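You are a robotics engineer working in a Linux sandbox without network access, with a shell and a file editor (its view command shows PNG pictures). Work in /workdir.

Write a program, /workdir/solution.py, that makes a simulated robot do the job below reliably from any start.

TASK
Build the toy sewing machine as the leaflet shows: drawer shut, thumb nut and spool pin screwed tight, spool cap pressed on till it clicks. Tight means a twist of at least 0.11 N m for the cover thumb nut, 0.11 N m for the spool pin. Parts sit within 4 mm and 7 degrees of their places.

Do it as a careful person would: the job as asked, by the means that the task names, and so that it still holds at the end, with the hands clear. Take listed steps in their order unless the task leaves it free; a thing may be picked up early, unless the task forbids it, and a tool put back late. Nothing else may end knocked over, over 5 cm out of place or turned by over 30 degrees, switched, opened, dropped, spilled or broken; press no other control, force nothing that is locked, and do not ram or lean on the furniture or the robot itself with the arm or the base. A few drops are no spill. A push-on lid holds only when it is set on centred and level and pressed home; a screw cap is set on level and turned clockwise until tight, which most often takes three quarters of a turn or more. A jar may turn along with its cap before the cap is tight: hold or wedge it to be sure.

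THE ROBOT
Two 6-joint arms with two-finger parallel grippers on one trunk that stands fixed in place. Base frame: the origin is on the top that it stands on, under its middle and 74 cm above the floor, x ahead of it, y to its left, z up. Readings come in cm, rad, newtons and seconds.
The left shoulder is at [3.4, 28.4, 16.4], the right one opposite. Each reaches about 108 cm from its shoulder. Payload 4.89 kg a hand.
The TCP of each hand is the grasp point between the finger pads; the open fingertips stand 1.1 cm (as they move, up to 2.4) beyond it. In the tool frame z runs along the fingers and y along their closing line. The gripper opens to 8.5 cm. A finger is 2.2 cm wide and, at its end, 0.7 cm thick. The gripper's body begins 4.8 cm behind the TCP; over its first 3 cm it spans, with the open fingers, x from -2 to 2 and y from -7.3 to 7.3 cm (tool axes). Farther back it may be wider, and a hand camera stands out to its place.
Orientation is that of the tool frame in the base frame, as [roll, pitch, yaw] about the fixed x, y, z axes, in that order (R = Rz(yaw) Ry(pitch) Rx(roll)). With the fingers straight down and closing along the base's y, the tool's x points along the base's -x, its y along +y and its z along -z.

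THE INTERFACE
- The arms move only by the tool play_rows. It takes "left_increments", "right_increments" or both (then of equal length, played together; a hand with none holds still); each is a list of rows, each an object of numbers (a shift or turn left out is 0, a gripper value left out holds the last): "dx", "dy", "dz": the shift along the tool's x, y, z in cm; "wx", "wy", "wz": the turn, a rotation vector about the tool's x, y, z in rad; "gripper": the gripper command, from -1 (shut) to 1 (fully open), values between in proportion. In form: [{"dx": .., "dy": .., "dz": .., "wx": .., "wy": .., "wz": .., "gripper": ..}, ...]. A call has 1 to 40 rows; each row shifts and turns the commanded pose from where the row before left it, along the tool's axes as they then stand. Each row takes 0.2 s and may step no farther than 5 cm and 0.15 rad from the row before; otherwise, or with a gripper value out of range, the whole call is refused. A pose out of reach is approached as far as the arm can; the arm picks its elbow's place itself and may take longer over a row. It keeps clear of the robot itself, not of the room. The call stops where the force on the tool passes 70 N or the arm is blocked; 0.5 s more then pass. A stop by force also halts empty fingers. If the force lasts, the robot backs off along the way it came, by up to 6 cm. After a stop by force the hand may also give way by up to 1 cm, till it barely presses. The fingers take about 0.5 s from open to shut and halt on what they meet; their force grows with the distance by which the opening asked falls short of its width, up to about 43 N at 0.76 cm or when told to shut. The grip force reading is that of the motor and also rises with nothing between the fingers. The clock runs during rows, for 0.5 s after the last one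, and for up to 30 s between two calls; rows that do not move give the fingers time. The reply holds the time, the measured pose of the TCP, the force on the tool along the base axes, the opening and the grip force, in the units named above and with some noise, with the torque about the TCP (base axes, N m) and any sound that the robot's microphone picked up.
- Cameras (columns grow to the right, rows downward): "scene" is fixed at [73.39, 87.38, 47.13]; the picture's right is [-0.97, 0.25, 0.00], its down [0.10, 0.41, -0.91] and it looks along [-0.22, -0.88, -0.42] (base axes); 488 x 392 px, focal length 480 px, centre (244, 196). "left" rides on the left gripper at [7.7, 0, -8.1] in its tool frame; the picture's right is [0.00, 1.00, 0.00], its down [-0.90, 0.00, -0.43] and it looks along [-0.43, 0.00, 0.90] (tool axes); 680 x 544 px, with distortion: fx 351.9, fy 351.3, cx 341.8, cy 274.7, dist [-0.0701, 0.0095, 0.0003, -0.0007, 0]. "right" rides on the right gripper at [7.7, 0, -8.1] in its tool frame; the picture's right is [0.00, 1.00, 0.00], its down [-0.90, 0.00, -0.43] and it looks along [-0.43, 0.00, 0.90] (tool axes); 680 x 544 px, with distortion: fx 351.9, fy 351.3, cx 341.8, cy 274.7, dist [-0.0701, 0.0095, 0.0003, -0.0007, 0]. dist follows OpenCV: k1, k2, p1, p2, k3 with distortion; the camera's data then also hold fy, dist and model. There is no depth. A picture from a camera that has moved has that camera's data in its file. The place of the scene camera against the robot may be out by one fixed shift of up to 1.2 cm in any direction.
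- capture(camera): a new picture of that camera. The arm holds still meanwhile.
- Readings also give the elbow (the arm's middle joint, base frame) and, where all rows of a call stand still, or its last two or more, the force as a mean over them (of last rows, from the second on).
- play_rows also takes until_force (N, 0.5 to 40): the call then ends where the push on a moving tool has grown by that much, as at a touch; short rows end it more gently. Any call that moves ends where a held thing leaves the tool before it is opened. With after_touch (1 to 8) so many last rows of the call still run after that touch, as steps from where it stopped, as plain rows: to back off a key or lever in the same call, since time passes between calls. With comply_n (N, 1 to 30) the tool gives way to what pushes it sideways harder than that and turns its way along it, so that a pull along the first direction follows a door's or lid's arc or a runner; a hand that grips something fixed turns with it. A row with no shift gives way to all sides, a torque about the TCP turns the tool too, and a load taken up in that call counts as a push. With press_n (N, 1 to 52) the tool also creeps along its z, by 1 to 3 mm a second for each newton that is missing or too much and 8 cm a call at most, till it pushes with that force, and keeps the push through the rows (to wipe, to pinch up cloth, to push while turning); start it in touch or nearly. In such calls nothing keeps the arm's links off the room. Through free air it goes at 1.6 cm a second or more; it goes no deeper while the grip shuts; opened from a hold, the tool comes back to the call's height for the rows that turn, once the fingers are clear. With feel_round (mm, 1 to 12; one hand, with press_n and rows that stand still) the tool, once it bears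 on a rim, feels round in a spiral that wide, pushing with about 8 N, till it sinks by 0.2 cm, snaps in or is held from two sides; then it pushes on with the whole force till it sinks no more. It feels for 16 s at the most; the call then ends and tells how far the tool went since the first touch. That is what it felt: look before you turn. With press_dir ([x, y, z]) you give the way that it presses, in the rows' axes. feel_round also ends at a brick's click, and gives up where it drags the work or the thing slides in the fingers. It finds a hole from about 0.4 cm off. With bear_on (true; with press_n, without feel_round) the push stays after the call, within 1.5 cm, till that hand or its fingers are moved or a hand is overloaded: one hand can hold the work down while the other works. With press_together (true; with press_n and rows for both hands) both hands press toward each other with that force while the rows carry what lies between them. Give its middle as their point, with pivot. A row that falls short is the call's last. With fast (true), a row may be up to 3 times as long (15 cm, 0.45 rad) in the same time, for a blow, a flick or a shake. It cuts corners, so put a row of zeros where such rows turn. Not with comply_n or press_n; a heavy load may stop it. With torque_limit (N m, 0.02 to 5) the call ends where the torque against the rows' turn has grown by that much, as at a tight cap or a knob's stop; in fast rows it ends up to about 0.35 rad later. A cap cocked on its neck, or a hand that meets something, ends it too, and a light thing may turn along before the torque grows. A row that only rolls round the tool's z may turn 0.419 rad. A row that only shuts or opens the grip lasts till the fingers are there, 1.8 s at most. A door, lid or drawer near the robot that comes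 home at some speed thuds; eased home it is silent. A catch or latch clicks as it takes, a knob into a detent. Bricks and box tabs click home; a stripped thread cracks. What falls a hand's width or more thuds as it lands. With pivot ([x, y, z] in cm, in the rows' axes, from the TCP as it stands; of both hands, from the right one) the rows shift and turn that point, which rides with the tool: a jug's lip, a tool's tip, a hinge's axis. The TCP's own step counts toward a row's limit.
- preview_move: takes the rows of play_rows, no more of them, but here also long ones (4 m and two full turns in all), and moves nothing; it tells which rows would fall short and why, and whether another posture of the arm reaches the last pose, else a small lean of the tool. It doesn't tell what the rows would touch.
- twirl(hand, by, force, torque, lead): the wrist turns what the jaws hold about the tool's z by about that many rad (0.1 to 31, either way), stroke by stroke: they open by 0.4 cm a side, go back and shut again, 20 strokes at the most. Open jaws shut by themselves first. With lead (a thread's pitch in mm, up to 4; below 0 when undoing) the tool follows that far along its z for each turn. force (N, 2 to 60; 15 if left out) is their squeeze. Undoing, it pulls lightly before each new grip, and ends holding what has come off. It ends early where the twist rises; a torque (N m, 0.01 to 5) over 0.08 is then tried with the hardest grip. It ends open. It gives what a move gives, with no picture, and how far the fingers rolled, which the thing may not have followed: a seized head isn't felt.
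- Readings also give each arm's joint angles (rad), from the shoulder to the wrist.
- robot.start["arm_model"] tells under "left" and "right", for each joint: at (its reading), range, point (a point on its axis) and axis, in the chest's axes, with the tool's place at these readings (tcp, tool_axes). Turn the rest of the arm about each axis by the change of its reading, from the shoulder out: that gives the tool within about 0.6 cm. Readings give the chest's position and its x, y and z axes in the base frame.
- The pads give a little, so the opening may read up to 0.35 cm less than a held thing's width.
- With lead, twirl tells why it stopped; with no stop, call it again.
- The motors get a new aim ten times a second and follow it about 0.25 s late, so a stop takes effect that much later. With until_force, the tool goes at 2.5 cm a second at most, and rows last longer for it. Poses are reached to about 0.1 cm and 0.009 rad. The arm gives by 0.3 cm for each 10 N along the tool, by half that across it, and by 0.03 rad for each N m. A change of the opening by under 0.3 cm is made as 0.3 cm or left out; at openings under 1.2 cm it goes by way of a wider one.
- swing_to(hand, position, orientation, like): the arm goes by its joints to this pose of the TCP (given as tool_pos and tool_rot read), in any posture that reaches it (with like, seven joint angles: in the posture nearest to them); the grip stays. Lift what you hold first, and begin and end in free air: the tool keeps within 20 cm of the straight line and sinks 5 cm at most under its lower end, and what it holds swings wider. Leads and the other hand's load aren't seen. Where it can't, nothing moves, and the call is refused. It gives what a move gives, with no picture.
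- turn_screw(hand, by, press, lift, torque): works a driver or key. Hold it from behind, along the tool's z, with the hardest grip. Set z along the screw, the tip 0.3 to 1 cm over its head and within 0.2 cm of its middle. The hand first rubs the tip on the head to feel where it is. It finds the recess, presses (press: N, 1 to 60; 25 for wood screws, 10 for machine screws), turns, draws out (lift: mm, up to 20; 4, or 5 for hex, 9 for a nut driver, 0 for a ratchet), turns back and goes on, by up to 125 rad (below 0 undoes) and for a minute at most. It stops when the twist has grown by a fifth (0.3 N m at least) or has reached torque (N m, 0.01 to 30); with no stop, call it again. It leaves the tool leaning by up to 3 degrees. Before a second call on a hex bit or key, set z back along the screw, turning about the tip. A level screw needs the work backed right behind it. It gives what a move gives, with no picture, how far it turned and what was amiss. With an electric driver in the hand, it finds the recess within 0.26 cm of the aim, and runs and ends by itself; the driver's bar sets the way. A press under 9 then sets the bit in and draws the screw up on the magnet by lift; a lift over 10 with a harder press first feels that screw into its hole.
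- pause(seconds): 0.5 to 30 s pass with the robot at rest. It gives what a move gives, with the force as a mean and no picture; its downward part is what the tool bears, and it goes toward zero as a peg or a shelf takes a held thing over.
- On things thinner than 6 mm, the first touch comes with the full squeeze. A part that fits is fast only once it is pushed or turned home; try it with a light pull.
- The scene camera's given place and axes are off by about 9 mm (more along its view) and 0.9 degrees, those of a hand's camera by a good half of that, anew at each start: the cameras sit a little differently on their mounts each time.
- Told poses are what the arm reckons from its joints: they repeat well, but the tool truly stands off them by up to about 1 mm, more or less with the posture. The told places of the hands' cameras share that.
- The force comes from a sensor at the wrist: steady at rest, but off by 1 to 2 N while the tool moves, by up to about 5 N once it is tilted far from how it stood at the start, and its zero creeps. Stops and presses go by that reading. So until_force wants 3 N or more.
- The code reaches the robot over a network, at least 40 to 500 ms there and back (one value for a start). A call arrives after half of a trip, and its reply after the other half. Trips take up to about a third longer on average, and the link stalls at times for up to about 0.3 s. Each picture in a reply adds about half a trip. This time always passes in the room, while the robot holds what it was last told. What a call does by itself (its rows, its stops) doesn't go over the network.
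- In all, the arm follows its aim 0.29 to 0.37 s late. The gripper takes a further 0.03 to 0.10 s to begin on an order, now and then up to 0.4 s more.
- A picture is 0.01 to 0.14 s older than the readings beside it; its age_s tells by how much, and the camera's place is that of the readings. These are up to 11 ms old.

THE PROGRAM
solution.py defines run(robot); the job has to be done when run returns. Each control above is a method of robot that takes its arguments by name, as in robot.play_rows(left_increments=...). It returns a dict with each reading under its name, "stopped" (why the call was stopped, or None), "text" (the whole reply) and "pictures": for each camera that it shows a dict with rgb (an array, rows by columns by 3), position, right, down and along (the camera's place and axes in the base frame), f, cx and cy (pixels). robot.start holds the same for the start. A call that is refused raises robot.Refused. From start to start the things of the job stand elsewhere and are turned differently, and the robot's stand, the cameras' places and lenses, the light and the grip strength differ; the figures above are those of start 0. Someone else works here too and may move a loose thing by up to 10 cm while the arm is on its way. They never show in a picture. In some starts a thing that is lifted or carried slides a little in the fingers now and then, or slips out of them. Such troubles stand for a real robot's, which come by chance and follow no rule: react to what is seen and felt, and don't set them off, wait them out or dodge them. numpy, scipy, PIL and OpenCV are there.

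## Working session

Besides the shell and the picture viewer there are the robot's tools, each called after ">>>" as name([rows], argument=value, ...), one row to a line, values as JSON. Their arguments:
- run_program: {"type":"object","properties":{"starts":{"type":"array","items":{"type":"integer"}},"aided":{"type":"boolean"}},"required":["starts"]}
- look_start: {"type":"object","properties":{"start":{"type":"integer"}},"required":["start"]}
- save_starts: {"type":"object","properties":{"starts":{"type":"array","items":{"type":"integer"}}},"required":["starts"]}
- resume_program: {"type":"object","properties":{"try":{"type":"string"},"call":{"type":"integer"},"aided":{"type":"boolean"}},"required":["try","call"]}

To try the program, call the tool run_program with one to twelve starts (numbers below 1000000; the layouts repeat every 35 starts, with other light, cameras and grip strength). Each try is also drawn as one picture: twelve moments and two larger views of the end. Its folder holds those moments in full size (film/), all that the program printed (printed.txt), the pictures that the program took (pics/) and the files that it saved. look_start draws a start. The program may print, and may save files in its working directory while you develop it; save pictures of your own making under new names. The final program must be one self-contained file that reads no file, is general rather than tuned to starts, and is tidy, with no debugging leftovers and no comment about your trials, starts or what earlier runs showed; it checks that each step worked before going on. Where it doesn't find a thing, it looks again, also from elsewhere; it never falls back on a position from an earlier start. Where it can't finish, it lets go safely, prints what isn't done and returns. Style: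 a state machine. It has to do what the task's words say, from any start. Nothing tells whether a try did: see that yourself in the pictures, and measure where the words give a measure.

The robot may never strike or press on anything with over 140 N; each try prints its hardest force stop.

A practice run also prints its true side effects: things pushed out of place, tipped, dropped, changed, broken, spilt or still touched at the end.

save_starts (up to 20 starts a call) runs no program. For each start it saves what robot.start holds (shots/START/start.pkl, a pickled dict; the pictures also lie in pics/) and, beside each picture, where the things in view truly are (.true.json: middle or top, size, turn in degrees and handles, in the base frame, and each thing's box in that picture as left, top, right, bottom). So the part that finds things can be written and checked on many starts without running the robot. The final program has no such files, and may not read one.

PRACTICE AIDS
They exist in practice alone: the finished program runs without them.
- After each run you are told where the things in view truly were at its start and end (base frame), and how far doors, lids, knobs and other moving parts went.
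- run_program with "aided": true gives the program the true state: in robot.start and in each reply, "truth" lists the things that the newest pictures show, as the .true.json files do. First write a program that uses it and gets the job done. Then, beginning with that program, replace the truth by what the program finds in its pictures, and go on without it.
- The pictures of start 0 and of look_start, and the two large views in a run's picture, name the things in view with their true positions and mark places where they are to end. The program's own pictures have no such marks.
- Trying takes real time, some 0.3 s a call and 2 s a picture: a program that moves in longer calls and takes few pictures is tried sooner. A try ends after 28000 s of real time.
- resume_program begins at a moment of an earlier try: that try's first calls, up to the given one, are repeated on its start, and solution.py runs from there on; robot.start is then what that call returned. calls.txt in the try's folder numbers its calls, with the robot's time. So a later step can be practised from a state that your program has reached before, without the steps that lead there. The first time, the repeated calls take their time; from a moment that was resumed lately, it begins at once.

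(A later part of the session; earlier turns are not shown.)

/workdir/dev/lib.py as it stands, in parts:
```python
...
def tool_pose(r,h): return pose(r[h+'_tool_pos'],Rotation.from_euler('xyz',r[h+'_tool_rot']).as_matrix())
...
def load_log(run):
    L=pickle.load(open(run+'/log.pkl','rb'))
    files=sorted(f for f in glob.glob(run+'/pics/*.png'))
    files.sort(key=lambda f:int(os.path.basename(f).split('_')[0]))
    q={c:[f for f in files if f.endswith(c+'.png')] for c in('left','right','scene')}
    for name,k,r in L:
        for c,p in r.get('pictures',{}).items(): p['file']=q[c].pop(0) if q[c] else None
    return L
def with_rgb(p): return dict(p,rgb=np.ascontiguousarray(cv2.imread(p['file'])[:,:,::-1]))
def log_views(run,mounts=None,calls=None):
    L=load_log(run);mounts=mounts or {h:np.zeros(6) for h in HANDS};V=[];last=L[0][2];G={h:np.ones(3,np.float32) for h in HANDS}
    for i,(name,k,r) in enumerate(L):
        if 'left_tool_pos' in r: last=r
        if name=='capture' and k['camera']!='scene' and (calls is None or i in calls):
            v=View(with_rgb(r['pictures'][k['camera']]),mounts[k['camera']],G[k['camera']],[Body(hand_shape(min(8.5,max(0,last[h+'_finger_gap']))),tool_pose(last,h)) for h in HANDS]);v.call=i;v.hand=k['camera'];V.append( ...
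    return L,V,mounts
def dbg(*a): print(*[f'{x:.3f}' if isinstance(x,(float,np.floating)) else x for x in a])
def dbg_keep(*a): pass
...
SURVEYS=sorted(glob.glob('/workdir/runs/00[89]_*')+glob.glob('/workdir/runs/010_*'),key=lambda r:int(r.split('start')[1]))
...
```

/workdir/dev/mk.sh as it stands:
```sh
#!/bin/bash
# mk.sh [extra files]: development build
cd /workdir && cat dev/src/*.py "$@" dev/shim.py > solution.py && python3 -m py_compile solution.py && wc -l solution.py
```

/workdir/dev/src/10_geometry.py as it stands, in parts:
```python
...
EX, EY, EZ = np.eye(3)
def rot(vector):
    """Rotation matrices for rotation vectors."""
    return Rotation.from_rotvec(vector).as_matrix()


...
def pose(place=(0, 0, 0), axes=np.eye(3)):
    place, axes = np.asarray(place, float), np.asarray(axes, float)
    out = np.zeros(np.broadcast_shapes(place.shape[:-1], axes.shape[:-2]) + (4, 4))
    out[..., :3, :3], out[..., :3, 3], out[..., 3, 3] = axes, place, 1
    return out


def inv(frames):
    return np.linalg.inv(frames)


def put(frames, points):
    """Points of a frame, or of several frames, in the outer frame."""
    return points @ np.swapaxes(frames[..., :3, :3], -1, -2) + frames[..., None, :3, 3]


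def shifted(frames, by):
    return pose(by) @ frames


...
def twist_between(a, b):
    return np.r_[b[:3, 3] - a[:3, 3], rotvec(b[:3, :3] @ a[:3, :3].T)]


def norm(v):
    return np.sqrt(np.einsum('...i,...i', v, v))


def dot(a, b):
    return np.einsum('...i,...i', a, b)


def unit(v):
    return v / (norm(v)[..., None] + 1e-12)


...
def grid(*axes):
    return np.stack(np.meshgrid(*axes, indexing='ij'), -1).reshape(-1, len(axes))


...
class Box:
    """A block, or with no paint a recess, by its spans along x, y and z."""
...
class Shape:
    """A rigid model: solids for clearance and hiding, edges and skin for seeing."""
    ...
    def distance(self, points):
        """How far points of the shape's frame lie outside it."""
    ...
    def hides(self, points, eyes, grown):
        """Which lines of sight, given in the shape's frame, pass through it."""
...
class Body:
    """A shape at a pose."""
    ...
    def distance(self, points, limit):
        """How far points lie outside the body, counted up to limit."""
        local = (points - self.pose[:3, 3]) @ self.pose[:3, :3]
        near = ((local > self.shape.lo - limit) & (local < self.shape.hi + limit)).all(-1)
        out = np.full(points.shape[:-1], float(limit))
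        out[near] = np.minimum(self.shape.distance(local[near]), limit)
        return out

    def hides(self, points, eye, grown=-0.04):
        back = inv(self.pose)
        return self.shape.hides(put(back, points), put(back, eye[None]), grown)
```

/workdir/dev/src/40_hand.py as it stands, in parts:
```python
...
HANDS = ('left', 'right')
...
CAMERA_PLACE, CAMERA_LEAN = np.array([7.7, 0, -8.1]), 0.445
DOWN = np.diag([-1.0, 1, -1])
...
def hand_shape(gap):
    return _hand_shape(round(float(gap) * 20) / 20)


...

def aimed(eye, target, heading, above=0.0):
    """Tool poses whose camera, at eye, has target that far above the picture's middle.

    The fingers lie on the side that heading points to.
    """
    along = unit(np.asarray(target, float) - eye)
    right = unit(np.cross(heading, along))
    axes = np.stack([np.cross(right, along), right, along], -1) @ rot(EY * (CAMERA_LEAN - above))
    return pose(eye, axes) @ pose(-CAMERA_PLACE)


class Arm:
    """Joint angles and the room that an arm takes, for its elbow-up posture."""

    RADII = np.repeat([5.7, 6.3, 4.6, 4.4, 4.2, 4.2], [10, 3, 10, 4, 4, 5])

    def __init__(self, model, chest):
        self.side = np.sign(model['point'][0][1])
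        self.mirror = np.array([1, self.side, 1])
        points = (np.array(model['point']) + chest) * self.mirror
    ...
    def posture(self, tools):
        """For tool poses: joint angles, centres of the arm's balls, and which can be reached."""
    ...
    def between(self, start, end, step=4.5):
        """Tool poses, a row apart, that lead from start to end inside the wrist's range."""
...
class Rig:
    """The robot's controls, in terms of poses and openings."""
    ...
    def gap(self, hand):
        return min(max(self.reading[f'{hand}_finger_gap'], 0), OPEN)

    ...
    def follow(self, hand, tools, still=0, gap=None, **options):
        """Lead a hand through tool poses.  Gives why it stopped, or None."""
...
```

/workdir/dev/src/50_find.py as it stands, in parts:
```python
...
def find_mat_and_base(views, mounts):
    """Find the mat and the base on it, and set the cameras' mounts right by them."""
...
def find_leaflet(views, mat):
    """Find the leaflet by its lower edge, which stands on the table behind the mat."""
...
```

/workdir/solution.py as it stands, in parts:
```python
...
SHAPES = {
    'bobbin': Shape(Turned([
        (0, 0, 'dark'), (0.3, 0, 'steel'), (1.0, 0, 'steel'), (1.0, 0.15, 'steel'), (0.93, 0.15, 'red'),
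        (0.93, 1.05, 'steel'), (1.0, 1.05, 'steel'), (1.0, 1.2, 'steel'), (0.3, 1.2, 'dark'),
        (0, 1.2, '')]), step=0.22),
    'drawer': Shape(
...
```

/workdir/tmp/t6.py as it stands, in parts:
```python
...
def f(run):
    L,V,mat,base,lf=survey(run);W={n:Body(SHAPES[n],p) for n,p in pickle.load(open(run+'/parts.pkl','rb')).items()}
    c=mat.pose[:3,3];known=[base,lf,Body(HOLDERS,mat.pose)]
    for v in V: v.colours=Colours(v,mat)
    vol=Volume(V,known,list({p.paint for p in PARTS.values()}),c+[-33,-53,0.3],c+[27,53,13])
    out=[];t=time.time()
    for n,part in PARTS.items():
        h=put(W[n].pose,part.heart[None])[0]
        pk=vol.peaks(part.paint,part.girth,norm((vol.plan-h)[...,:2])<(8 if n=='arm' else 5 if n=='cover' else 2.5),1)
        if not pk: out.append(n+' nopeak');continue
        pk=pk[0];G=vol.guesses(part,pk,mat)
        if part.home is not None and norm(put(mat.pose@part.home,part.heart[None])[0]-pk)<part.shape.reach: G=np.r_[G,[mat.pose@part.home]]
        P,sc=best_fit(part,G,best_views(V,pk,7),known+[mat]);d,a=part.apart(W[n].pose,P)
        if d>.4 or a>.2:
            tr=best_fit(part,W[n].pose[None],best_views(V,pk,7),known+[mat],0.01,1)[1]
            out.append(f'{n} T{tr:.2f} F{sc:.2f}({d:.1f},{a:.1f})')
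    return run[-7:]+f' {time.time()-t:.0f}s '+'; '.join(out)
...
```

```bash
cd /workdir && python3 - <<'EOF'
p='dev/src/40_hand.py'
s=open(p).read()
a=s.index('def aimed');b=s.index('class Arm')
s=s[:a]+'''def thinned(points, cell):
    """About one of the points in each cell of that size, the outermost."""
    points = points[np.argsort(-norm(points - points.mean(0)))]
    return points[np.unique(np.floor(points / cell), axis=0, return_index=True)[1]]


@functools.lru_cache(None)
def hand_probes(shape):
    """Points on a hand and how much room each wants beyond itself."""
    skin, tip = shape.skin, shape.hi[2]
    low, high = skin[:, 2] > tip - 0.01, skin[:, 2] < tip - 6.6
    groups = [(np.unique(skin[low], axis=0), 0), (thinned(skin[~low & ~high], 0.7), 0.15),
              (thinned(skin[high], 1.5), 0.7)]
    return np.vstack([np.c_[points, np.full(len(points), margin)] for points, margin in groups])


def hand_balls(gap):
    """Balls that enclose a hand beyond its arm's own: centres and radii."""
    sides = [(0, s * y, z, r) for s in (-1, 1)
             for y, z, r in ((4, -7.5, 3.6), (gap / 2 + 1, -3.5, 2.6), (gap / 2 + 0.4, 0, 2.2))]
    return np.array([(8.3, 0, -9.4, 3), (5, 0, -11, 2), (-4.2, 0, -10, 3.1), *sides])


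'''+s[b:]
open(p,'w').write(s)
EOF
cat > dev/src/60_room.py <<'EOF'
# ------------------------------------------------------------- ways and views

class Trouble(Exception):
    """A step did not go as planned."""


def other(hand):
    return HANDS[1 - HANDS.index(hand)]


def stance(hand, x, y, z, yaw=0.0, lean=0.0):
    """A tool pose given for the left hand; the right hand takes its mirror image."""
    side = 1 if hand == 'left' else -1
    return pose([x, side * y, z], rot(-lean * EY) @ rot(side * yaw * EZ) @ DOWN)


class Room:
    """What stands where, and how the hands get about without touching it."""

    AMPLE = 2.0
    PARKED = (40, 31, 52)

    def __init__(self, rig):
        self.rig, self.bodies = rig, {}
        self.loads = {}     # hand: (name, its pose in the tool)

    def without(self, *names):
        """The bodies but the named ones, with each load where its hand now has it."""
        for hand, (name, held) in self.loads.items():
            self.bodies[name].pose = self.rig.tool(hand) @ held
        return [body for name, body in self.bodies.items() if name not in names]

    def clearance(self, points, margins, bodies):
        """For each set of points, the room that it leaves to the table and the bodies."""
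        room = np.minimum((points[..., 2] - margins).min(1), self.AMPLE)
        limit = self.AMPLE + np.max(margins)
        lo, hi = points.min(1) - limit, points.max(1) + limit
        for body in bodies:
            corners = put(body.pose, grid(*zip(body.shape.lo, body.shape.hi)))
            near = ((lo < corners.max(0)) & (hi > corners.min(0))).all(1) & (room > -1)
            if near.any():
                room[near] = np.minimum(room[near], (body.distance(points[near], limit) - margins).min(1))
        return room

    def hand_room(self, tools, gap, bodies):
        probes = hand_probes(hand_shape(gap))
        return np.concatenate([self.clearance(put(some, probes[:, :3]), probes[:, 3], bodies)
                               for some in np.array_split(tools, 1 + len(tools) // 200)])

    def balls(self, hand, tools):
        joints, centres, fits = self.rig.arms[hand].posture(tools)
        extra = hand_balls(self.rig.gap(hand))
        return joints, np.hstack([centres, put(tools, extra[:, :3])]), np.r_[Arm.RADII, extra[:, 3]], fits

    def arm_room(self, hand, tools, bodies, beside=None):
        """The room that the arm leaves to the bodies and to the other arm, and its joint angles."""
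        joints, centres, radii, fits = self.balls(hand, tools)
        room = self.clearance(centres[:, :len(Arm.RADII)], Arm.RADII, bodies)
        beside = self.rig.tool(other(hand)) if beside is None else beside
        _, far_centres, far_radii, _ = self.balls(other(hand), beside[None])
        for centre, radius in zip(far_centres[0], far_radii):
            room = np.minimum(room, (norm(centres - centre) - radii).min(1) - radius - 1.5)
        return np.where(fits, room, -9), joints

    def way_room(self, hand, tools):
        """The room along a way for the arm, the hand and what it holds."""
        name, held = self.loads.get(hand, (None, None))
        bodies = self.without(name)
        arm, joints = self.arm_room(hand, tools, bodies)
        arm[1:][np.abs(np.diff(joints, axis=0)).max(1) > 0.6] = -9
        rooms = [arm, self.hand_room(tools, self.rig.gap(hand), bodies)]
        if name:
            rooms.append(self.clearance(put(tools @ held, thinned(SHAPES[name].skin, 0.6)), 0.1, bodies))
        return np.array(rooms)

    def detours(self, start, end):
        """Lists of corners from start to end, the plainest first."""
        def raised(tool, height):
            return shifted(tool, EZ * max(height - tool[2, 3], 0))

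        yield [end]
        top = max(start[2, 3], end[2, 3])
        for height in top + np.array([0, 3, 6, 10, 15, 21, 28]):
            yield [raised(start, height), raised(end, height), end]
        dice = np.random.default_rng(0)
        for _ in range(25):
            place = (start[:3, 3] + end[:3, 3]) / 2 * EY + dice.uniform([42, -15, 22], [62, 15, 42])
            heights = np.minimum(np.array([start[2, 3], end[2, 3]]) + dice.uniform(3, 30, 2), place[2])
            yield [raised(start, heights[0]), pose(place, start[:3, :3]), pose(place, end[:3, :3]),
                   raised(end, heights[1]), end]

    def route(self, hand, end, least):
        """Corners of a clear way to a tool pose, or None."""
        arm, start = self.rig.arms[hand], self.rig.tool(hand)
        ends = np.array([start, end])
        at_ends = np.hstack([self.way_room(hand, tool[None]) for tool in ends])
        if at_ends[0, 1] < min(0, at_ends[0, 0]):
            return None
        best = least, None
        for corners in self.detours(start, end):
            tools = np.vstack([arm.between(a, b, 1.5) for a, b in itertools.pairwise([start, *corners])])
            away = norm(tools[:, None, :3, 3] - ends[:, :3, 3])
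            wanted = np.minimum((at_ends[:, None] - 0.15 + 0.3 * np.maximum(away - 5, 0)).min(-1), 1.3)
            room = self.way_room(hand, tools)
            worst = room[room < wanted].min(initial=self.AMPLE)
            if worst > best[0]:
                best = worst, corners
            if worst == self.AMPLE:
                break
        return best[1]

    def go(self, hand, end, still=2, alone=True):
        """Take a hand to a pose by a clear way; alone, the other hand makes way if need be."""
        corners = self.route(hand, end, 1.0 if alone else 0.3)
        if corners is None and alone:
            self.park(other(hand))
            corners = self.route(hand, end, 0.1)
        if corners is None:
            raise Trouble(f'no clear way for the {hand} hand')
        rows = []
        for a, b in itertools.pairwise([self.rig.tool(hand), *corners]):
            if norm(twist_between(a, b)) > 1e-4:
                rows += [*self.rig.arms[hand].between(a, b, 3.0 if hand in self.loads else 4.5), b]
        stopped = self.rig.follow(hand, rows, still=still)
        if stopped or norm(twist_between(self.rig.tool(hand), end) * np.repeat([1, 15], 3)) > 1.2:
            raise Trouble(f'the {hand} hand fell short: {stopped}')

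    def park(self, hand):
        parked = stance(hand, *self.PARKED)
        if norm(twist_between(self.rig.tool(hand), parked)) > 1:
            self.go(hand, parked, still=0, alone=False)

    def viewpoints(self, hand, points, eyes, away, rise, beside=None):
        """Tool poses that show points well and from another side than eyes did, with their worth.

        Away and rise are the spans of the camera's distance and of its angle above the level.
        """
        dice, count, target = np.random.default_rng(len(eyes)), 3000, points.mean(0)
        up, around = dice.uniform(*rise, count), dice.uniform(0, 2 * np.pi, count)
        side = np.c_[np.cos(up) * np.cos(around), np.cos(up) * np.sin(around), np.sin(up)]
        far = dice.uniform(*away, count)
        lean = np.cross(side, EZ) * dice.uniform(-1.1, 0.2, (count, 1)) + dice.normal(0, 0.15, (count, 3)) * [1, 1, 0]
        axes = rot(lean) @ rot(dice.uniform(-np.pi, np.pi, (count, 1)) * EZ) @ DOWN
        tools = pose(target + side * far[:, None], axes) @ pose(-CAMERA_PLACE)
        local = put(inv(tools @ pose(CAMERA_PLACE, rot(-EY * CAMERA_LEAN))), points)
        high, wide = local[..., 0] / np.abs(local[..., 2]), np.abs(local[..., 1] / local[..., 2])
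        framed = (local[..., 2] > 0) & (high < 0.68) & (wide < 0.85) & (high > np.where(wide < 0.3, -0.5, -0.1))
        worth = 2 * framed.mean(1) - 0.5 * dot(lean, lean) - 0.5 * np.log(far / away[0])
        if len(eyes):
            worth -= np.max(side @ unit(np.array(eyes) - target).T, 1).clip(0, 1) ** 2
        bodies = self.without()
        pick = np.argsort(-worth)[:600]
        room, joints = self.arm_room(hand, tools[pick], bodies, beside)
        turn = np.abs(joints - self.rig.arms[hand].posture(self.rig.tool(hand)[None])[0])
        worth[pick] -= 9 * (room < 1.2) + 0.04 * turn.sum(1)
        pick = pick[np.argsort(-worth[pick])[:100]]
        worth[pick] -= 9 * (self.hand_room(tools[pick], self.rig.gap(hand), bodies) < 1.5)
        sights = np.repeat(target + side[pick] * far[pick, None], len(points), 0), np.tile(points, (len(pick), 1))
        seen = framed[pick].ravel()
        for body in bodies + [self.rig.body(other(hand))] * (beside is None):
            outside = np.tile(body.distance(points, 1) > 0.1, len(pick))
            seen &= ~(outside & body.shape.hides(*(put(inv(body.pose), p) for p in sights[::-1]), 0.1))
        worth[pick] += 2 * (seen.reshape(len(pick), -1) * 1.0 - framed[pick]).mean(1)
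        return [(worth[i], hand, tools[i]) for i in pick[np.argsort(-worth[pick])[:4]] if worth[i] > -3]

    def look(self, points, eyes=(), hands=HANDS, away=(15, 24), rise=(0.6, 1.25), alone=True):
        """Take a picture of points.  Unless alone, the other hand stays where it is."""
        choices = [choice for hand in hands for choice in self.viewpoints(
            hand, points, eyes, away, rise, stance(other(hand), *self.PARKED) if alone else None)]
        for _, hand, tool in sorted(choices, key=lambda choice: -choice[0]):
            try:
                self.go(hand, tool, alone=alone)
            except Trouble as trouble:
                dbg('look:', trouble)
                continue
            return [self.rig.look(hand)]
        return []


EOF
cat > dev/x_close.py <<'EOF'
SURVEY = [(52, 31, 30, -1.57), (46, 6, 30, -0.5), (42, 31, 30, 0.3), (50, 31, 30, 1.57), (62, 29, 30, 2.6), (60, 7, 30, 2.55), (47, 26, 33, 2.9, -0.3)]
def run(robot):
    rig = Rig(robot); room = Room(rig); V = []
    K = min(KNOWN, key=lambda k: norm(np.array(k['tool']) - robot.start['left_tool_pos']))
    for h in HANDS: room.go(h, stance(h, 48, 28, 40))
    for h in HANDS:
        for s in SURVEY:
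            room.go(h, stance(h, *s), 0); V.append(rig.look(h))
        room.park(h)
    mat, base = find_mat_and_base(V, list(rig.mounts.values()))
    room.bodies.update(mat=mat, base=base, holders=Body(HOLDERS, mat.pose), leaflet=find_leaflet(V, mat)[0], cloth=Body(Shape(Box((-28, -5), (-66, -42), (0, 10), 'yellow'), step=3), mat.pose))
    for n in PARTS: room.bodies[n] = Body(SHAPES[n], np.array(K[n]))
    idx = {}
    for h in HANDS:
        eyes = []
        for i in range(4):
            for v in room.look(thinned(base.skin, 2.5), eyes, [h], (16, 24), (0.5, 1.2)): eyes.append(v.pose[:3, 3]); idx.setdefault('base', []).append(len(_LOG.log) - 1)
    for n in sorted(PARTS, key=lambda n: room.bodies[n].centre[1]):
        eyes = []; b = room.bodies[n]
        for i in range(4):
            for v in room.look(thinned(b.skin, b.shape.reach / 3), eyes, ['left' if b.centre[1] > 0 else 'right'], (9 + b.shape.reach / 2, 17 + b.shape.reach / 2), (0.35, 1.0)):
                eyes.append(v.pose[:3, 3]); idx.setdefault(n, []).append(len(_LOG.log) - 1); dbg(n, eyes[-1] - b.centre)
    dbg_keep('idx', idx)
EOF
python3 - <<'EOF'
import sys;sys.path.insert(0,'dev')
from lib import *
K=[]
for i in (3,12,21,22):
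    W={n:p.round(4).tolist() for n,p in pickle.load(open(SURVEYS[i]+'/parts.pkl','rb')).items()};W['tool']=load_log(SURVEYS[i])[0][2]['left_tool_pos'];K.append(W)
open('tmp/known.py','w').write('KNOWN='+repr(K)+'\n')
EOF
dev/mk.sh tmp/known.py dev/x_close.py
cat > dev/fake.py <<'EOF'
"""kinematic stand-in for the robot: replays a survey's pictures, then repeats the last"""
import sys;sys.path.insert(0,'dev')
from lib import *
class Fake:
    class Refused(Exception): pass
    def __init__(s,run):
        s.L=load_log(run);s.start=s.L[0][2];s.r=dict(s.start);s.pics={h:[r['pictures'][h] for n,k,r in s.L if n=='capture' and k['camera']==h] for h in HANDS};s.rows=0
    def capture(s,camera):
        p=s.pics[camera].pop(0) if len(s.pics[camera])>1 else s.pics[camera][0]
        return {'pictures':{camera:with_rgb(p)}}
    def play_rows(s,**k):
        for h in HANDS:
            T=tool_pose(s.r,h)
            for r in k.get(h+'_increments',[]):
                d=np.array([r.get(a,0) for a in('dx','dy','dz','wx','wy','wz')],float);assert norm(d[:3])<=5 and norm(d[3:])<=.15
                T=T@pose(d[:3],rot(d[3:]));s.rows+=1
            s.r=dict(s.r);s.r[h+'_tool_pos']=T[:3,3];s.r[h+'_tool_rot']=Rotation.from_matrix(T[:3,:3]).as_euler('xyz')
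        return s.r
if __name__=='__main__':
    sys.path.insert(0,'/workdir');import solution
    F=Fake(SURVEYS[int(sys.argv[1])]);os.chdir('tmp');solution.run(F);print(F.rows*0.2)
EOF
python3 dev/fake.py 3; awk '{printf "%s | ", $0} NR%4==0{print ""}' tmp/notes.txt
```

```text
1337 solution.py
calls 179 cpu 16
188.0
[51 8s] drawer [-4.038 13.252 37.191] | [53 8s] drawer [-4.038 13.252 37.191] | [55 8s] drawer [-4.038 13.252 37.191] | [57 8s] drawer [-4.038 13.252 37.191] | 
[59 8s] arm [27.013 10.606 35.686] | [61 8s] arm [27.013 10.606 35.686] | [63 8s] arm [27.013 10.606 35.686] | [65 9s] arm [27.013 10.606 35.686] | 
[67 9s] cover [12.088  8.798 37.532] | [69 9s] cover [12.088  8.798 37.532] | [71 9s] cover [12.088  8.798 37.532] | [73 9s] cover [12.088  8.798 37.532] | 
[75 9s] shaft [ 5.56   5.637 35.038] | [77 9s] shaft [ 5.56   5.637 35.038] | [79 9s] shaft [ 5.56   5.637 35.038] | [81 10s] shaft [ 5.56   5.637 35.038] | 
[83 10s] plate [-1.94   0.798 37.033] | [85 10s] plate [-1.94   0.798 37.033] | [87 10s] plate [-1.94   0.798 37.033] | [89 10s] plate [-1.94   0.798 37.033] | 
[91 10s] cap [  2.944 -12.321  37.483] | [93 10s] cap [  2.944 -12.321  37.483] | [95 11s] cap [  2.944 -12.321  37.483] | [97 11s] cap [  2.944 -12.321  37.483] | 
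[99 11s] thimble [ -5.416 -18.414  37.163] | [101 11s] thimble [ -5.416 -18.414  37.163] | [103 11s] thimble [ -5.416 -18.414  37.163] | [105 11s] thimble [ -5.416 -18.414  37.163] | 
[108 12s] pillar [-11.205  17.939  37.058] | [110 12s] pillar [-11.205  17.939  37.058] | [112 12s] pillar [-11.205  17.939  37.058] | [114 12s] pillar [-11.205  17.939  37.058] | 
[116 12s] spool [-9.308  8.055 38.087] | [118 12s] spool [-9.308  8.055 38.087] | [120 12s] spool [-9.308  8.055 38.087] | [122 13s] spool [-9.308  8.055 38.087] | 
[124 13s] pin [14.491  2.652 37.374] | [126 13s] pin [14.491  2.652 37.374] | [128 13s] pin [14.491  2.652 37.374] | [130 13s] pin [14.491  2.652 37.374] | 
[132 13s] pincushion [ 8.764  2.59  36.907] | [134 13s] pincushion [ 8.764  2.59  36.907] | [136 14s] pincushion [ 8.764  2.59  36.907] | [138 14s] pincushion [ 8.764  2.59  36.907] | 
[140 14s] needle bar [19.195  1.446 33.527] | [142 14s] needle bar [19.195  1.446 33.527] | [144 14s] needle bar [19.195  1.446 33.527] | [146 14s] needle bar [19.195  1.446 33.527] | 
[148 14s] knob [ 0.646 -2.637 35.573] | [150 14s] knob [ 0.646 -2.637 35.573] | [152 15s] knob [ 0.646 -2.637 35.573] | [154 15s] knob [ 0.646 -2.637 35.573] | 
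[156 15s] bobbin [ 6.033 -2.729 37.963] | [158 15s] bobbin [ 6.033 -2.729 37.963] | [160 15s] bobbin [ 6.033 -2.729 37.963] | [162 15s] bobbin [ 6.033 -2.729 37.963] | 
[164 15s] presser bar [19.181 -3.78  32.831] | [166 15s] presser bar [19.181 -3.78  32.831] | [168 16s] presser bar [19.181 -3.78  32.831] | [170 16s] presser bar [19.181 -3.78  32.831] | 
[172 16s] nut [  5.326 -10.211  38.385] | [174 16s] nut [  5.326 -10.211  38.385] | [176 16s] nut [  5.326 -10.211  38.385] | [178 16s] nut [  5.326 -10.211  38.385] | 
```

```bash
cd /workdir && ls && ls dev dev/src tmp && wc -l dev/src/* && cat dev/src/10_geometry.py
```

```text
__pycache__
dev
pics
runs
shots
solution.py
start0
tab.py
tmp
dev:
ba.py
dims.py
dump.py
fake.py
fit9.py
lib.py
mk.sh
mont.py
ortho.py
shim.py
src
t_col.py
t_label.py
t_static.py
tab2.py
x_close.py
x_survey.py
xbase.py

dev/src:
10_geometry.py
20_kit.py
30_vision.py
40_hand.py
45_colour.py
50_find.py
60_room.py

tmp:
a.png
b.png
col.pkl
fit9.pkl
kept.pkl
known.py
log.pkl
notes.txt
t1.py
t2.py
t3.py
t4.py
t5.py
t6.py
  303 dev/src/10_geometry.py
  164 dev/src/20_kit.py
  205 dev/src/30_vision.py
  169 dev/src/40_hand.py
  169 dev/src/45_colour.py
   85 dev/src/50_find.py
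  179 dev/src/60_room.py
 1274 total
"""Build the toy sewing machine with two arms.

Every thing on the table has a small solid model.  The models are found in the
hand cameras' pictures by their colours, fitted by their edges, and then serve
to plan grips and ways that touch nothing else.  A state machine (class Job)
takes the parts through the leaflet's steps and checks each of them.

Lengths are in cm and angles in rad.  A pose is a 4 x 4 matrix.
"""
import functools
import itertools
from dataclasses import dataclass, field

import cv2
import numpy as np
from scipy import ndimage
from scipy.spatial.transform import Rotation

# ------------------------------------------------------------------ geometry

EX, EY, EZ = np.eye(3)


def rot(vector):
    """Rotation matrices for rotation vectors."""
    return Rotation.from_rotvec(vector).as_matrix()


def rotvec(matrix):
    return Rotation.from_matrix(matrix).as_rotvec()


def pose(place=(0, 0, 0), axes=np.eye(3)):
    place, axes = np.asarray(place, float), np.asarray(axes, float)
    out = np.zeros(np.broadcast_shapes(place.shape[:-1], axes.shape[:-2]) + (4, 4))
    out[..., :3, :3], out[..., :3, 3], out[..., 3, 3] = axes, place, 1
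    return out


def inv(frames):
    return np.linalg.inv(frames)


def put(frames, points):
    """Points of a frame, or of several frames, in the outer frame."""
    return points @ np.swapaxes(frames[..., :3, :3], -1, -2) + frames[..., None, :3, 3]


def shifted(frames, by):
    return pose(by) @ frames


def nudged(frames, twist):
    """Frames shifted by twist[:3] and turned about their origins by twist[3:]."""
    return pose(frames[..., :3, 3] + twist[..., :3], rot(twist[..., 3:]) @ frames[..., :3, :3])


def twist_between(a, b):
    return np.r_[b[:3, 3] - a[:3, 3], rotvec(b[:3, :3] @ a[:3, :3].T)]


def norm(v):
    return np.sqrt(np.einsum('...i,...i', v, v))


def dot(a, b):
    return np.einsum('...i,...i', a, b)


def unit(v):
    return v / (norm(v)[..., None] + 1e-12)


def swing(a, b):
    """The least rotation that takes direction a to direction b."""
    axis = np.cross(a, b)
    if norm(axis) < 1e-9:
        axis = 1e-9 * np.cross(a, np.eye(3)[np.argmin(np.abs(a))])
    return rot(axis / norm(axis) * np.arctan2(norm(axis), a @ b))


def spread(lo, hi, step):
    """Evenly spaced values from lo to hi, both included."""
    return np.linspace(lo, hi, int(np.ceil(abs(hi - lo) / step - 0.013)) + 1)


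def middles(lo, hi, step):
    ends = np.linspace(lo, hi, max(1, int(abs(hi - lo) / step + 0.513)) + 1)
    return (ends[1:] + ends[:-1]) / 2


def ring(count):
    angles = np.arange(count) * 2 * np.pi / count
    return np.c_[np.cos(angles), np.sin(angles), np.zeros(count)]


def grid(*axes):
    return np.stack(np.meshgrid(*axes, indexing='ij'), -1).reshape(-1, len(axes))


@dataclass
class Box:
    """A block, or with no paint a recess, by its spans along x, y and z."""
    x: tuple
    y: tuple
    z: tuple
    paint: str = None

    @property
    def ends(self):
        return np.sort(np.array([self.x, self.y, self.z], float)).T


@dataclass
class Turned:
    """A turned piece along z: (radius, z, paint from here on), bottom to top."""
    profile: list
    at: tuple = (0, 0)


@dataclass
class Hole:
    """The mouth of a bore."""
    at: tuple
    facing: np.ndarray
    radius: float


@dataclass
class Seam:
    """A closed line on a flat face."""
    corners: list
    facing: np.ndarray


def peg(x, y, radius, foot, top, paint, bevel=0.0):
    tip = [(radius, top - bevel, paint)] + [(radius - bevel, top, paint)] * (bevel > 0)
    return Turned([(0, foot, paint), (radius, foot, paint), *tip, (0, top, paint)], (x, y))


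class Shape:
    """A rigid model: solids for clearance and hiding, edges and skin for seeing."""

    def __init__(self, *pieces, step=0.3):
        self.pieces, self.step = pieces, step
        solids = []
        for piece in pieces:
            if isinstance(piece, Box) and piece.paint:
                solids.append([*piece.ends.mean(0), *np.ptp(piece.ends, axis=0) / 2, 0])
            elif isinstance(piece, Turned):
                for (r0, z0, _), (r1, z1, _) in itertools.pairwise(piece.profile):
                    if z1 > z0 and min(r0, r1) > 0:
                        solids.append([*piece.at, (z0 + z1) / 2, *[min(r0, r1)] * 2, (z1 - z0) / 2, 1])
        solids = np.array(solids, np.float32)
        self.mid, self.half, self.round = solids[:, :3], solids[:, 3:6], solids[:, 6] > 0
        self.lo, self.hi = (self.mid - self.half).min(0), (self.mid + self.half).max(0)
        self.centre, self.reach = (self.lo + self.hi) / 2.0, norm(self.hi - self.lo) / 2
        self._edges, self._limbs, self._skin = [np.zeros((0, 13))], [np.zeros((0, 5))], []
        for piece in pieces:
            {Box: self._add_box, Turned: self._add_turned, Hole: self._add_hole,
             Seam: self._add_seam}[type(piece)](piece)
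        self.edges, self.limbs = np.vstack(self._edges), np.vstack(self._limbs)
        skin = np.vstack(self._skin)
        skin = skin[self.distance(skin[:, :3] + 0.03 * skin[:, 3:6]) > 0]
        self.skin, self.normals, self.paints = skin[:, :3], skin[:, 3:6], skin[:, 6].astype(int)

    @staticmethod
    def _table(points, *columns):
        wide = [np.broadcast_to(c, (len(points), np.shape(c)[-1] if np.ndim(c) else 1)) for c in columns]
        return np.hstack([points, *wide])

    def _in_blocks(self, points):
        inside = np.zeros(len(points), bool)
        for box in self.pieces:
            if isinstance(box, Box):
                inside[((points > box.ends[0]) & (points < box.ends[1])).all(1)] = bool(box.paint)
        return inside

    def _add_box(self, box):
        ends = box.ends
        for i, j, k in ((0, 1, 2), (1, 2, 0), (2, 0, 1)):
            along, u, v = np.eye(3)[[i, j, k]]
            points = grid(middles(*ends[:, i], self.step), ends[:, j], ends[:, k]) @ [along, u, v]
            signs = grid([-1, 1], [-1, 1])
            full = np.array([self._in_blocks(points + 0.02 * (a * u + b * v)) for a, b in signs]).T
            out = -full.astype(float) @ signs
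            table = self._table(points, along, out[:, :1] * u, out[:, 1:] * v, 1)
            self._edges.append(table[full.sum(1) % 2 == 1])
            for side, level in zip((-1, 1), ends[:, i] if box.paint else ()):
                points = grid([level], spread(*ends[:, j], self.step), spread(*ends[:, k], self.step))
                self._skin.append(self._table(points @ [along, u, v], side * along, PAINTS.index(box.paint)))

    def _add_turned(self, piece):
        foot, before = np.array([*piece.at, 0.0]), None
        for (r0, z0, paint), (r1, z1, _) in itertools.pairwise(piece.profile):
            length = np.hypot(r1 - r0, z1 - z0)
            out = np.array([z1 - z0, r0 - r1]) / length
            if before:
                way = ring(self._count(r0))
                crease = paint != before[1] or out @ before[0] < 0.6
                sides = [way * n[0] + EZ * n[1] for n in (before[0], out)]
                self._edges.append(self._table(foot + way * r0 + EZ * z0, np.cross(EZ, way), *sides, crease))
            for t in middles(0, 1, min(self.step, 0.3) / length):
                r, z = r0 + t * (r1 - r0), z0 + t * (z1 - z0)
                way = ring(self._count(r))
                self._skin.append(self._table(foot + way * r + EZ * z, way * out[0] + EZ * out[1],
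                                              PAINTS.index(paint)))
                if z1 - z0 > 0.13:
                    self._limbs.append([[*piece.at, z, r, (r1 - r0) / (z1 - z0)]])
            before = out, paint

    def _add_hole(self, hole):
        way = ring(16) @ swing(EZ, hole.facing).T
        self._edges.append(self._table(hole.at + way * hole.radius, np.cross(hole.facing, way),
                                       hole.facing, hole.facing, 1))

    def _add_seam(self, seam):
        for a, b in zip(np.array(seam.corners), np.roll(seam.corners, 1, axis=0)):
            points = a + middles(0, 1, self.step / norm(b - a))[:, None] * (b - a)
            self._edges.append(self._table(points, unit(b - a), seam.facing, seam.facing, 1))

    def _count(self, radius):
        return max(12, int(2 * np.pi * radius / self.step))

    def distance(self, points):
        """How far points of the shape's frame lie outside it."""
        x, y, z = (np.abs(points[..., i, None].astype(np.float32) - self.mid[:, i]) for i in range(3))
        x, y = (np.where(self.round, np.hypot(x, y), x) - self.half[:, 0],
                np.where(self.round, np.float32(-9), y - self.half[:, 1]))
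        z -= self.half[:, 2]
        outside = np.sqrt(np.maximum(x, 0) ** 2 + np.maximum(y, 0) ** 2 + np.maximum(z, 0) ** 2)
        return (outside + np.minimum(np.maximum(np.maximum(x, y), z), 0)).min(-1)

    def hides(self, points, eyes, grown):
        """Which lines of sight, given in the shape's frame, pass through it."""
        sight = unit(eyes - points)
        ahead = np.maximum(dot(self.centre - points, sight), 0)
        hidden = norm(points + ahead[:, None] * sight - self.centre) < self.reach + 2 * abs(grown)
        start = points[hidden].astype(np.float32).T[..., None] - self.mid.T[:, None]
        way = sight[hidden].astype(np.float32).T[..., None] + np.float32(1e-9)
        half = np.maximum(self.half + np.float32(grown), 0).T
        mid, span = -start / way, half[:, None] / np.abs(way)
        enter, leave = (mid - span).max(0), (mid + span).min(0)
        if self.round.any():
            flat = way[0] ** 2 + way[1] ** 2
            mid = -(start[0] * way[0] + start[1] * way[1]) / flat
            span = np.sqrt(np.maximum(mid ** 2 - (start[0] ** 2 + start[1] ** 2 - half[0] ** 2) / flat, 0))
            enter = np.where(self.round, np.maximum(enter, mid - span), enter)
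            leave = np.where(self.round, np.minimum(leave, mid + span), leave)
        far = norm(eyes - points)[hidden, None] - 4.8
        hidden[hidden] = (np.minimum(leave, far) > np.maximum(enter, 0)).any(1)
        return hidden

    def outline(self, eyes, most=None):
        """Edge points seen from eyes: (which eye, which sample, point, tangent)."""
        point, tangent, side_a, side_b, crease = np.split(self.edges, [3, 6, 9, 12], axis=1)
        a, b = (eyes @ side.T > dot(point, side) for side in (side_a, side_b))
        eye, sample = np.nonzero((a ^ b) | (a & (crease.T > 0)))
        found = [(eye, sample, point[sample], tangent[sample])]
        axis, radius, slope = self.limbs[:, :3], self.limbs[:, 3], self.limbs[:, 4]
        rel = eyes[:, None] - axis
        cosine = (radius + slope * rel[..., 2]) / (np.hypot(rel[..., 0], rel[..., 1]) + 1e-9)
        eye, sample = np.nonzero(np.abs(cosine) < 0.9)
        for n, side in enumerate((-1, 1)):
            angle = np.arctan2(rel[eye, sample, 1], rel[eye, sample, 0]) + side * np.arccos(cosine[eye, sample])
            way = np.c_[np.cos(angle), np.sin(angle), 0 * angle]
            found.append((eye, len(point) + 2 * sample + n, axis[sample] + way * radius[sample, None],
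                          unit(way * slope[sample, None] + EZ)))
        eye, sample, point, tangent = map(np.concatenate, zip(*found))
        if most:
            keep = sample * 0.618034 % 1 * len(eye) < most * len(eyes)
            eye, sample, point, tangent = eye[keep], sample[keep], point[keep], tangent[keep]
        seen = ~self.hides(point, eyes[eye], -0.03)
        return eye[seen], sample[seen], point[seen], tangent[seen]


@dataclass(eq=False)
class Body:
    """A shape at a pose."""
    shape: Shape
    pose: np.ndarray

    @property
    def centre(self):
        return put(self.pose, self.shape.centre[None])[0]

    @property
    def skin(self):
        return put(self.pose, self.shape.skin)

    def distance(self, points, limit):
        """How far points lie outside the body, counted up to limit."""
        local = (points - self.pose[:3, 3]) @ self.pose[:3, :3]
        near = ((local > self.shape.lo - limit) & (local < self.shape.hi + limit)).all(-1)
        out = np.full(points.shape[:-1], float(limit))
        out[near] = np.minimum(self.shape.distance(local[near]), limit)
        return out

    def hides(self, points, eye, grown=-0.04):
        back = inv(self.pose)
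        return self.shape.hides(put(back, points), put(back, eye[None]), grown)
```

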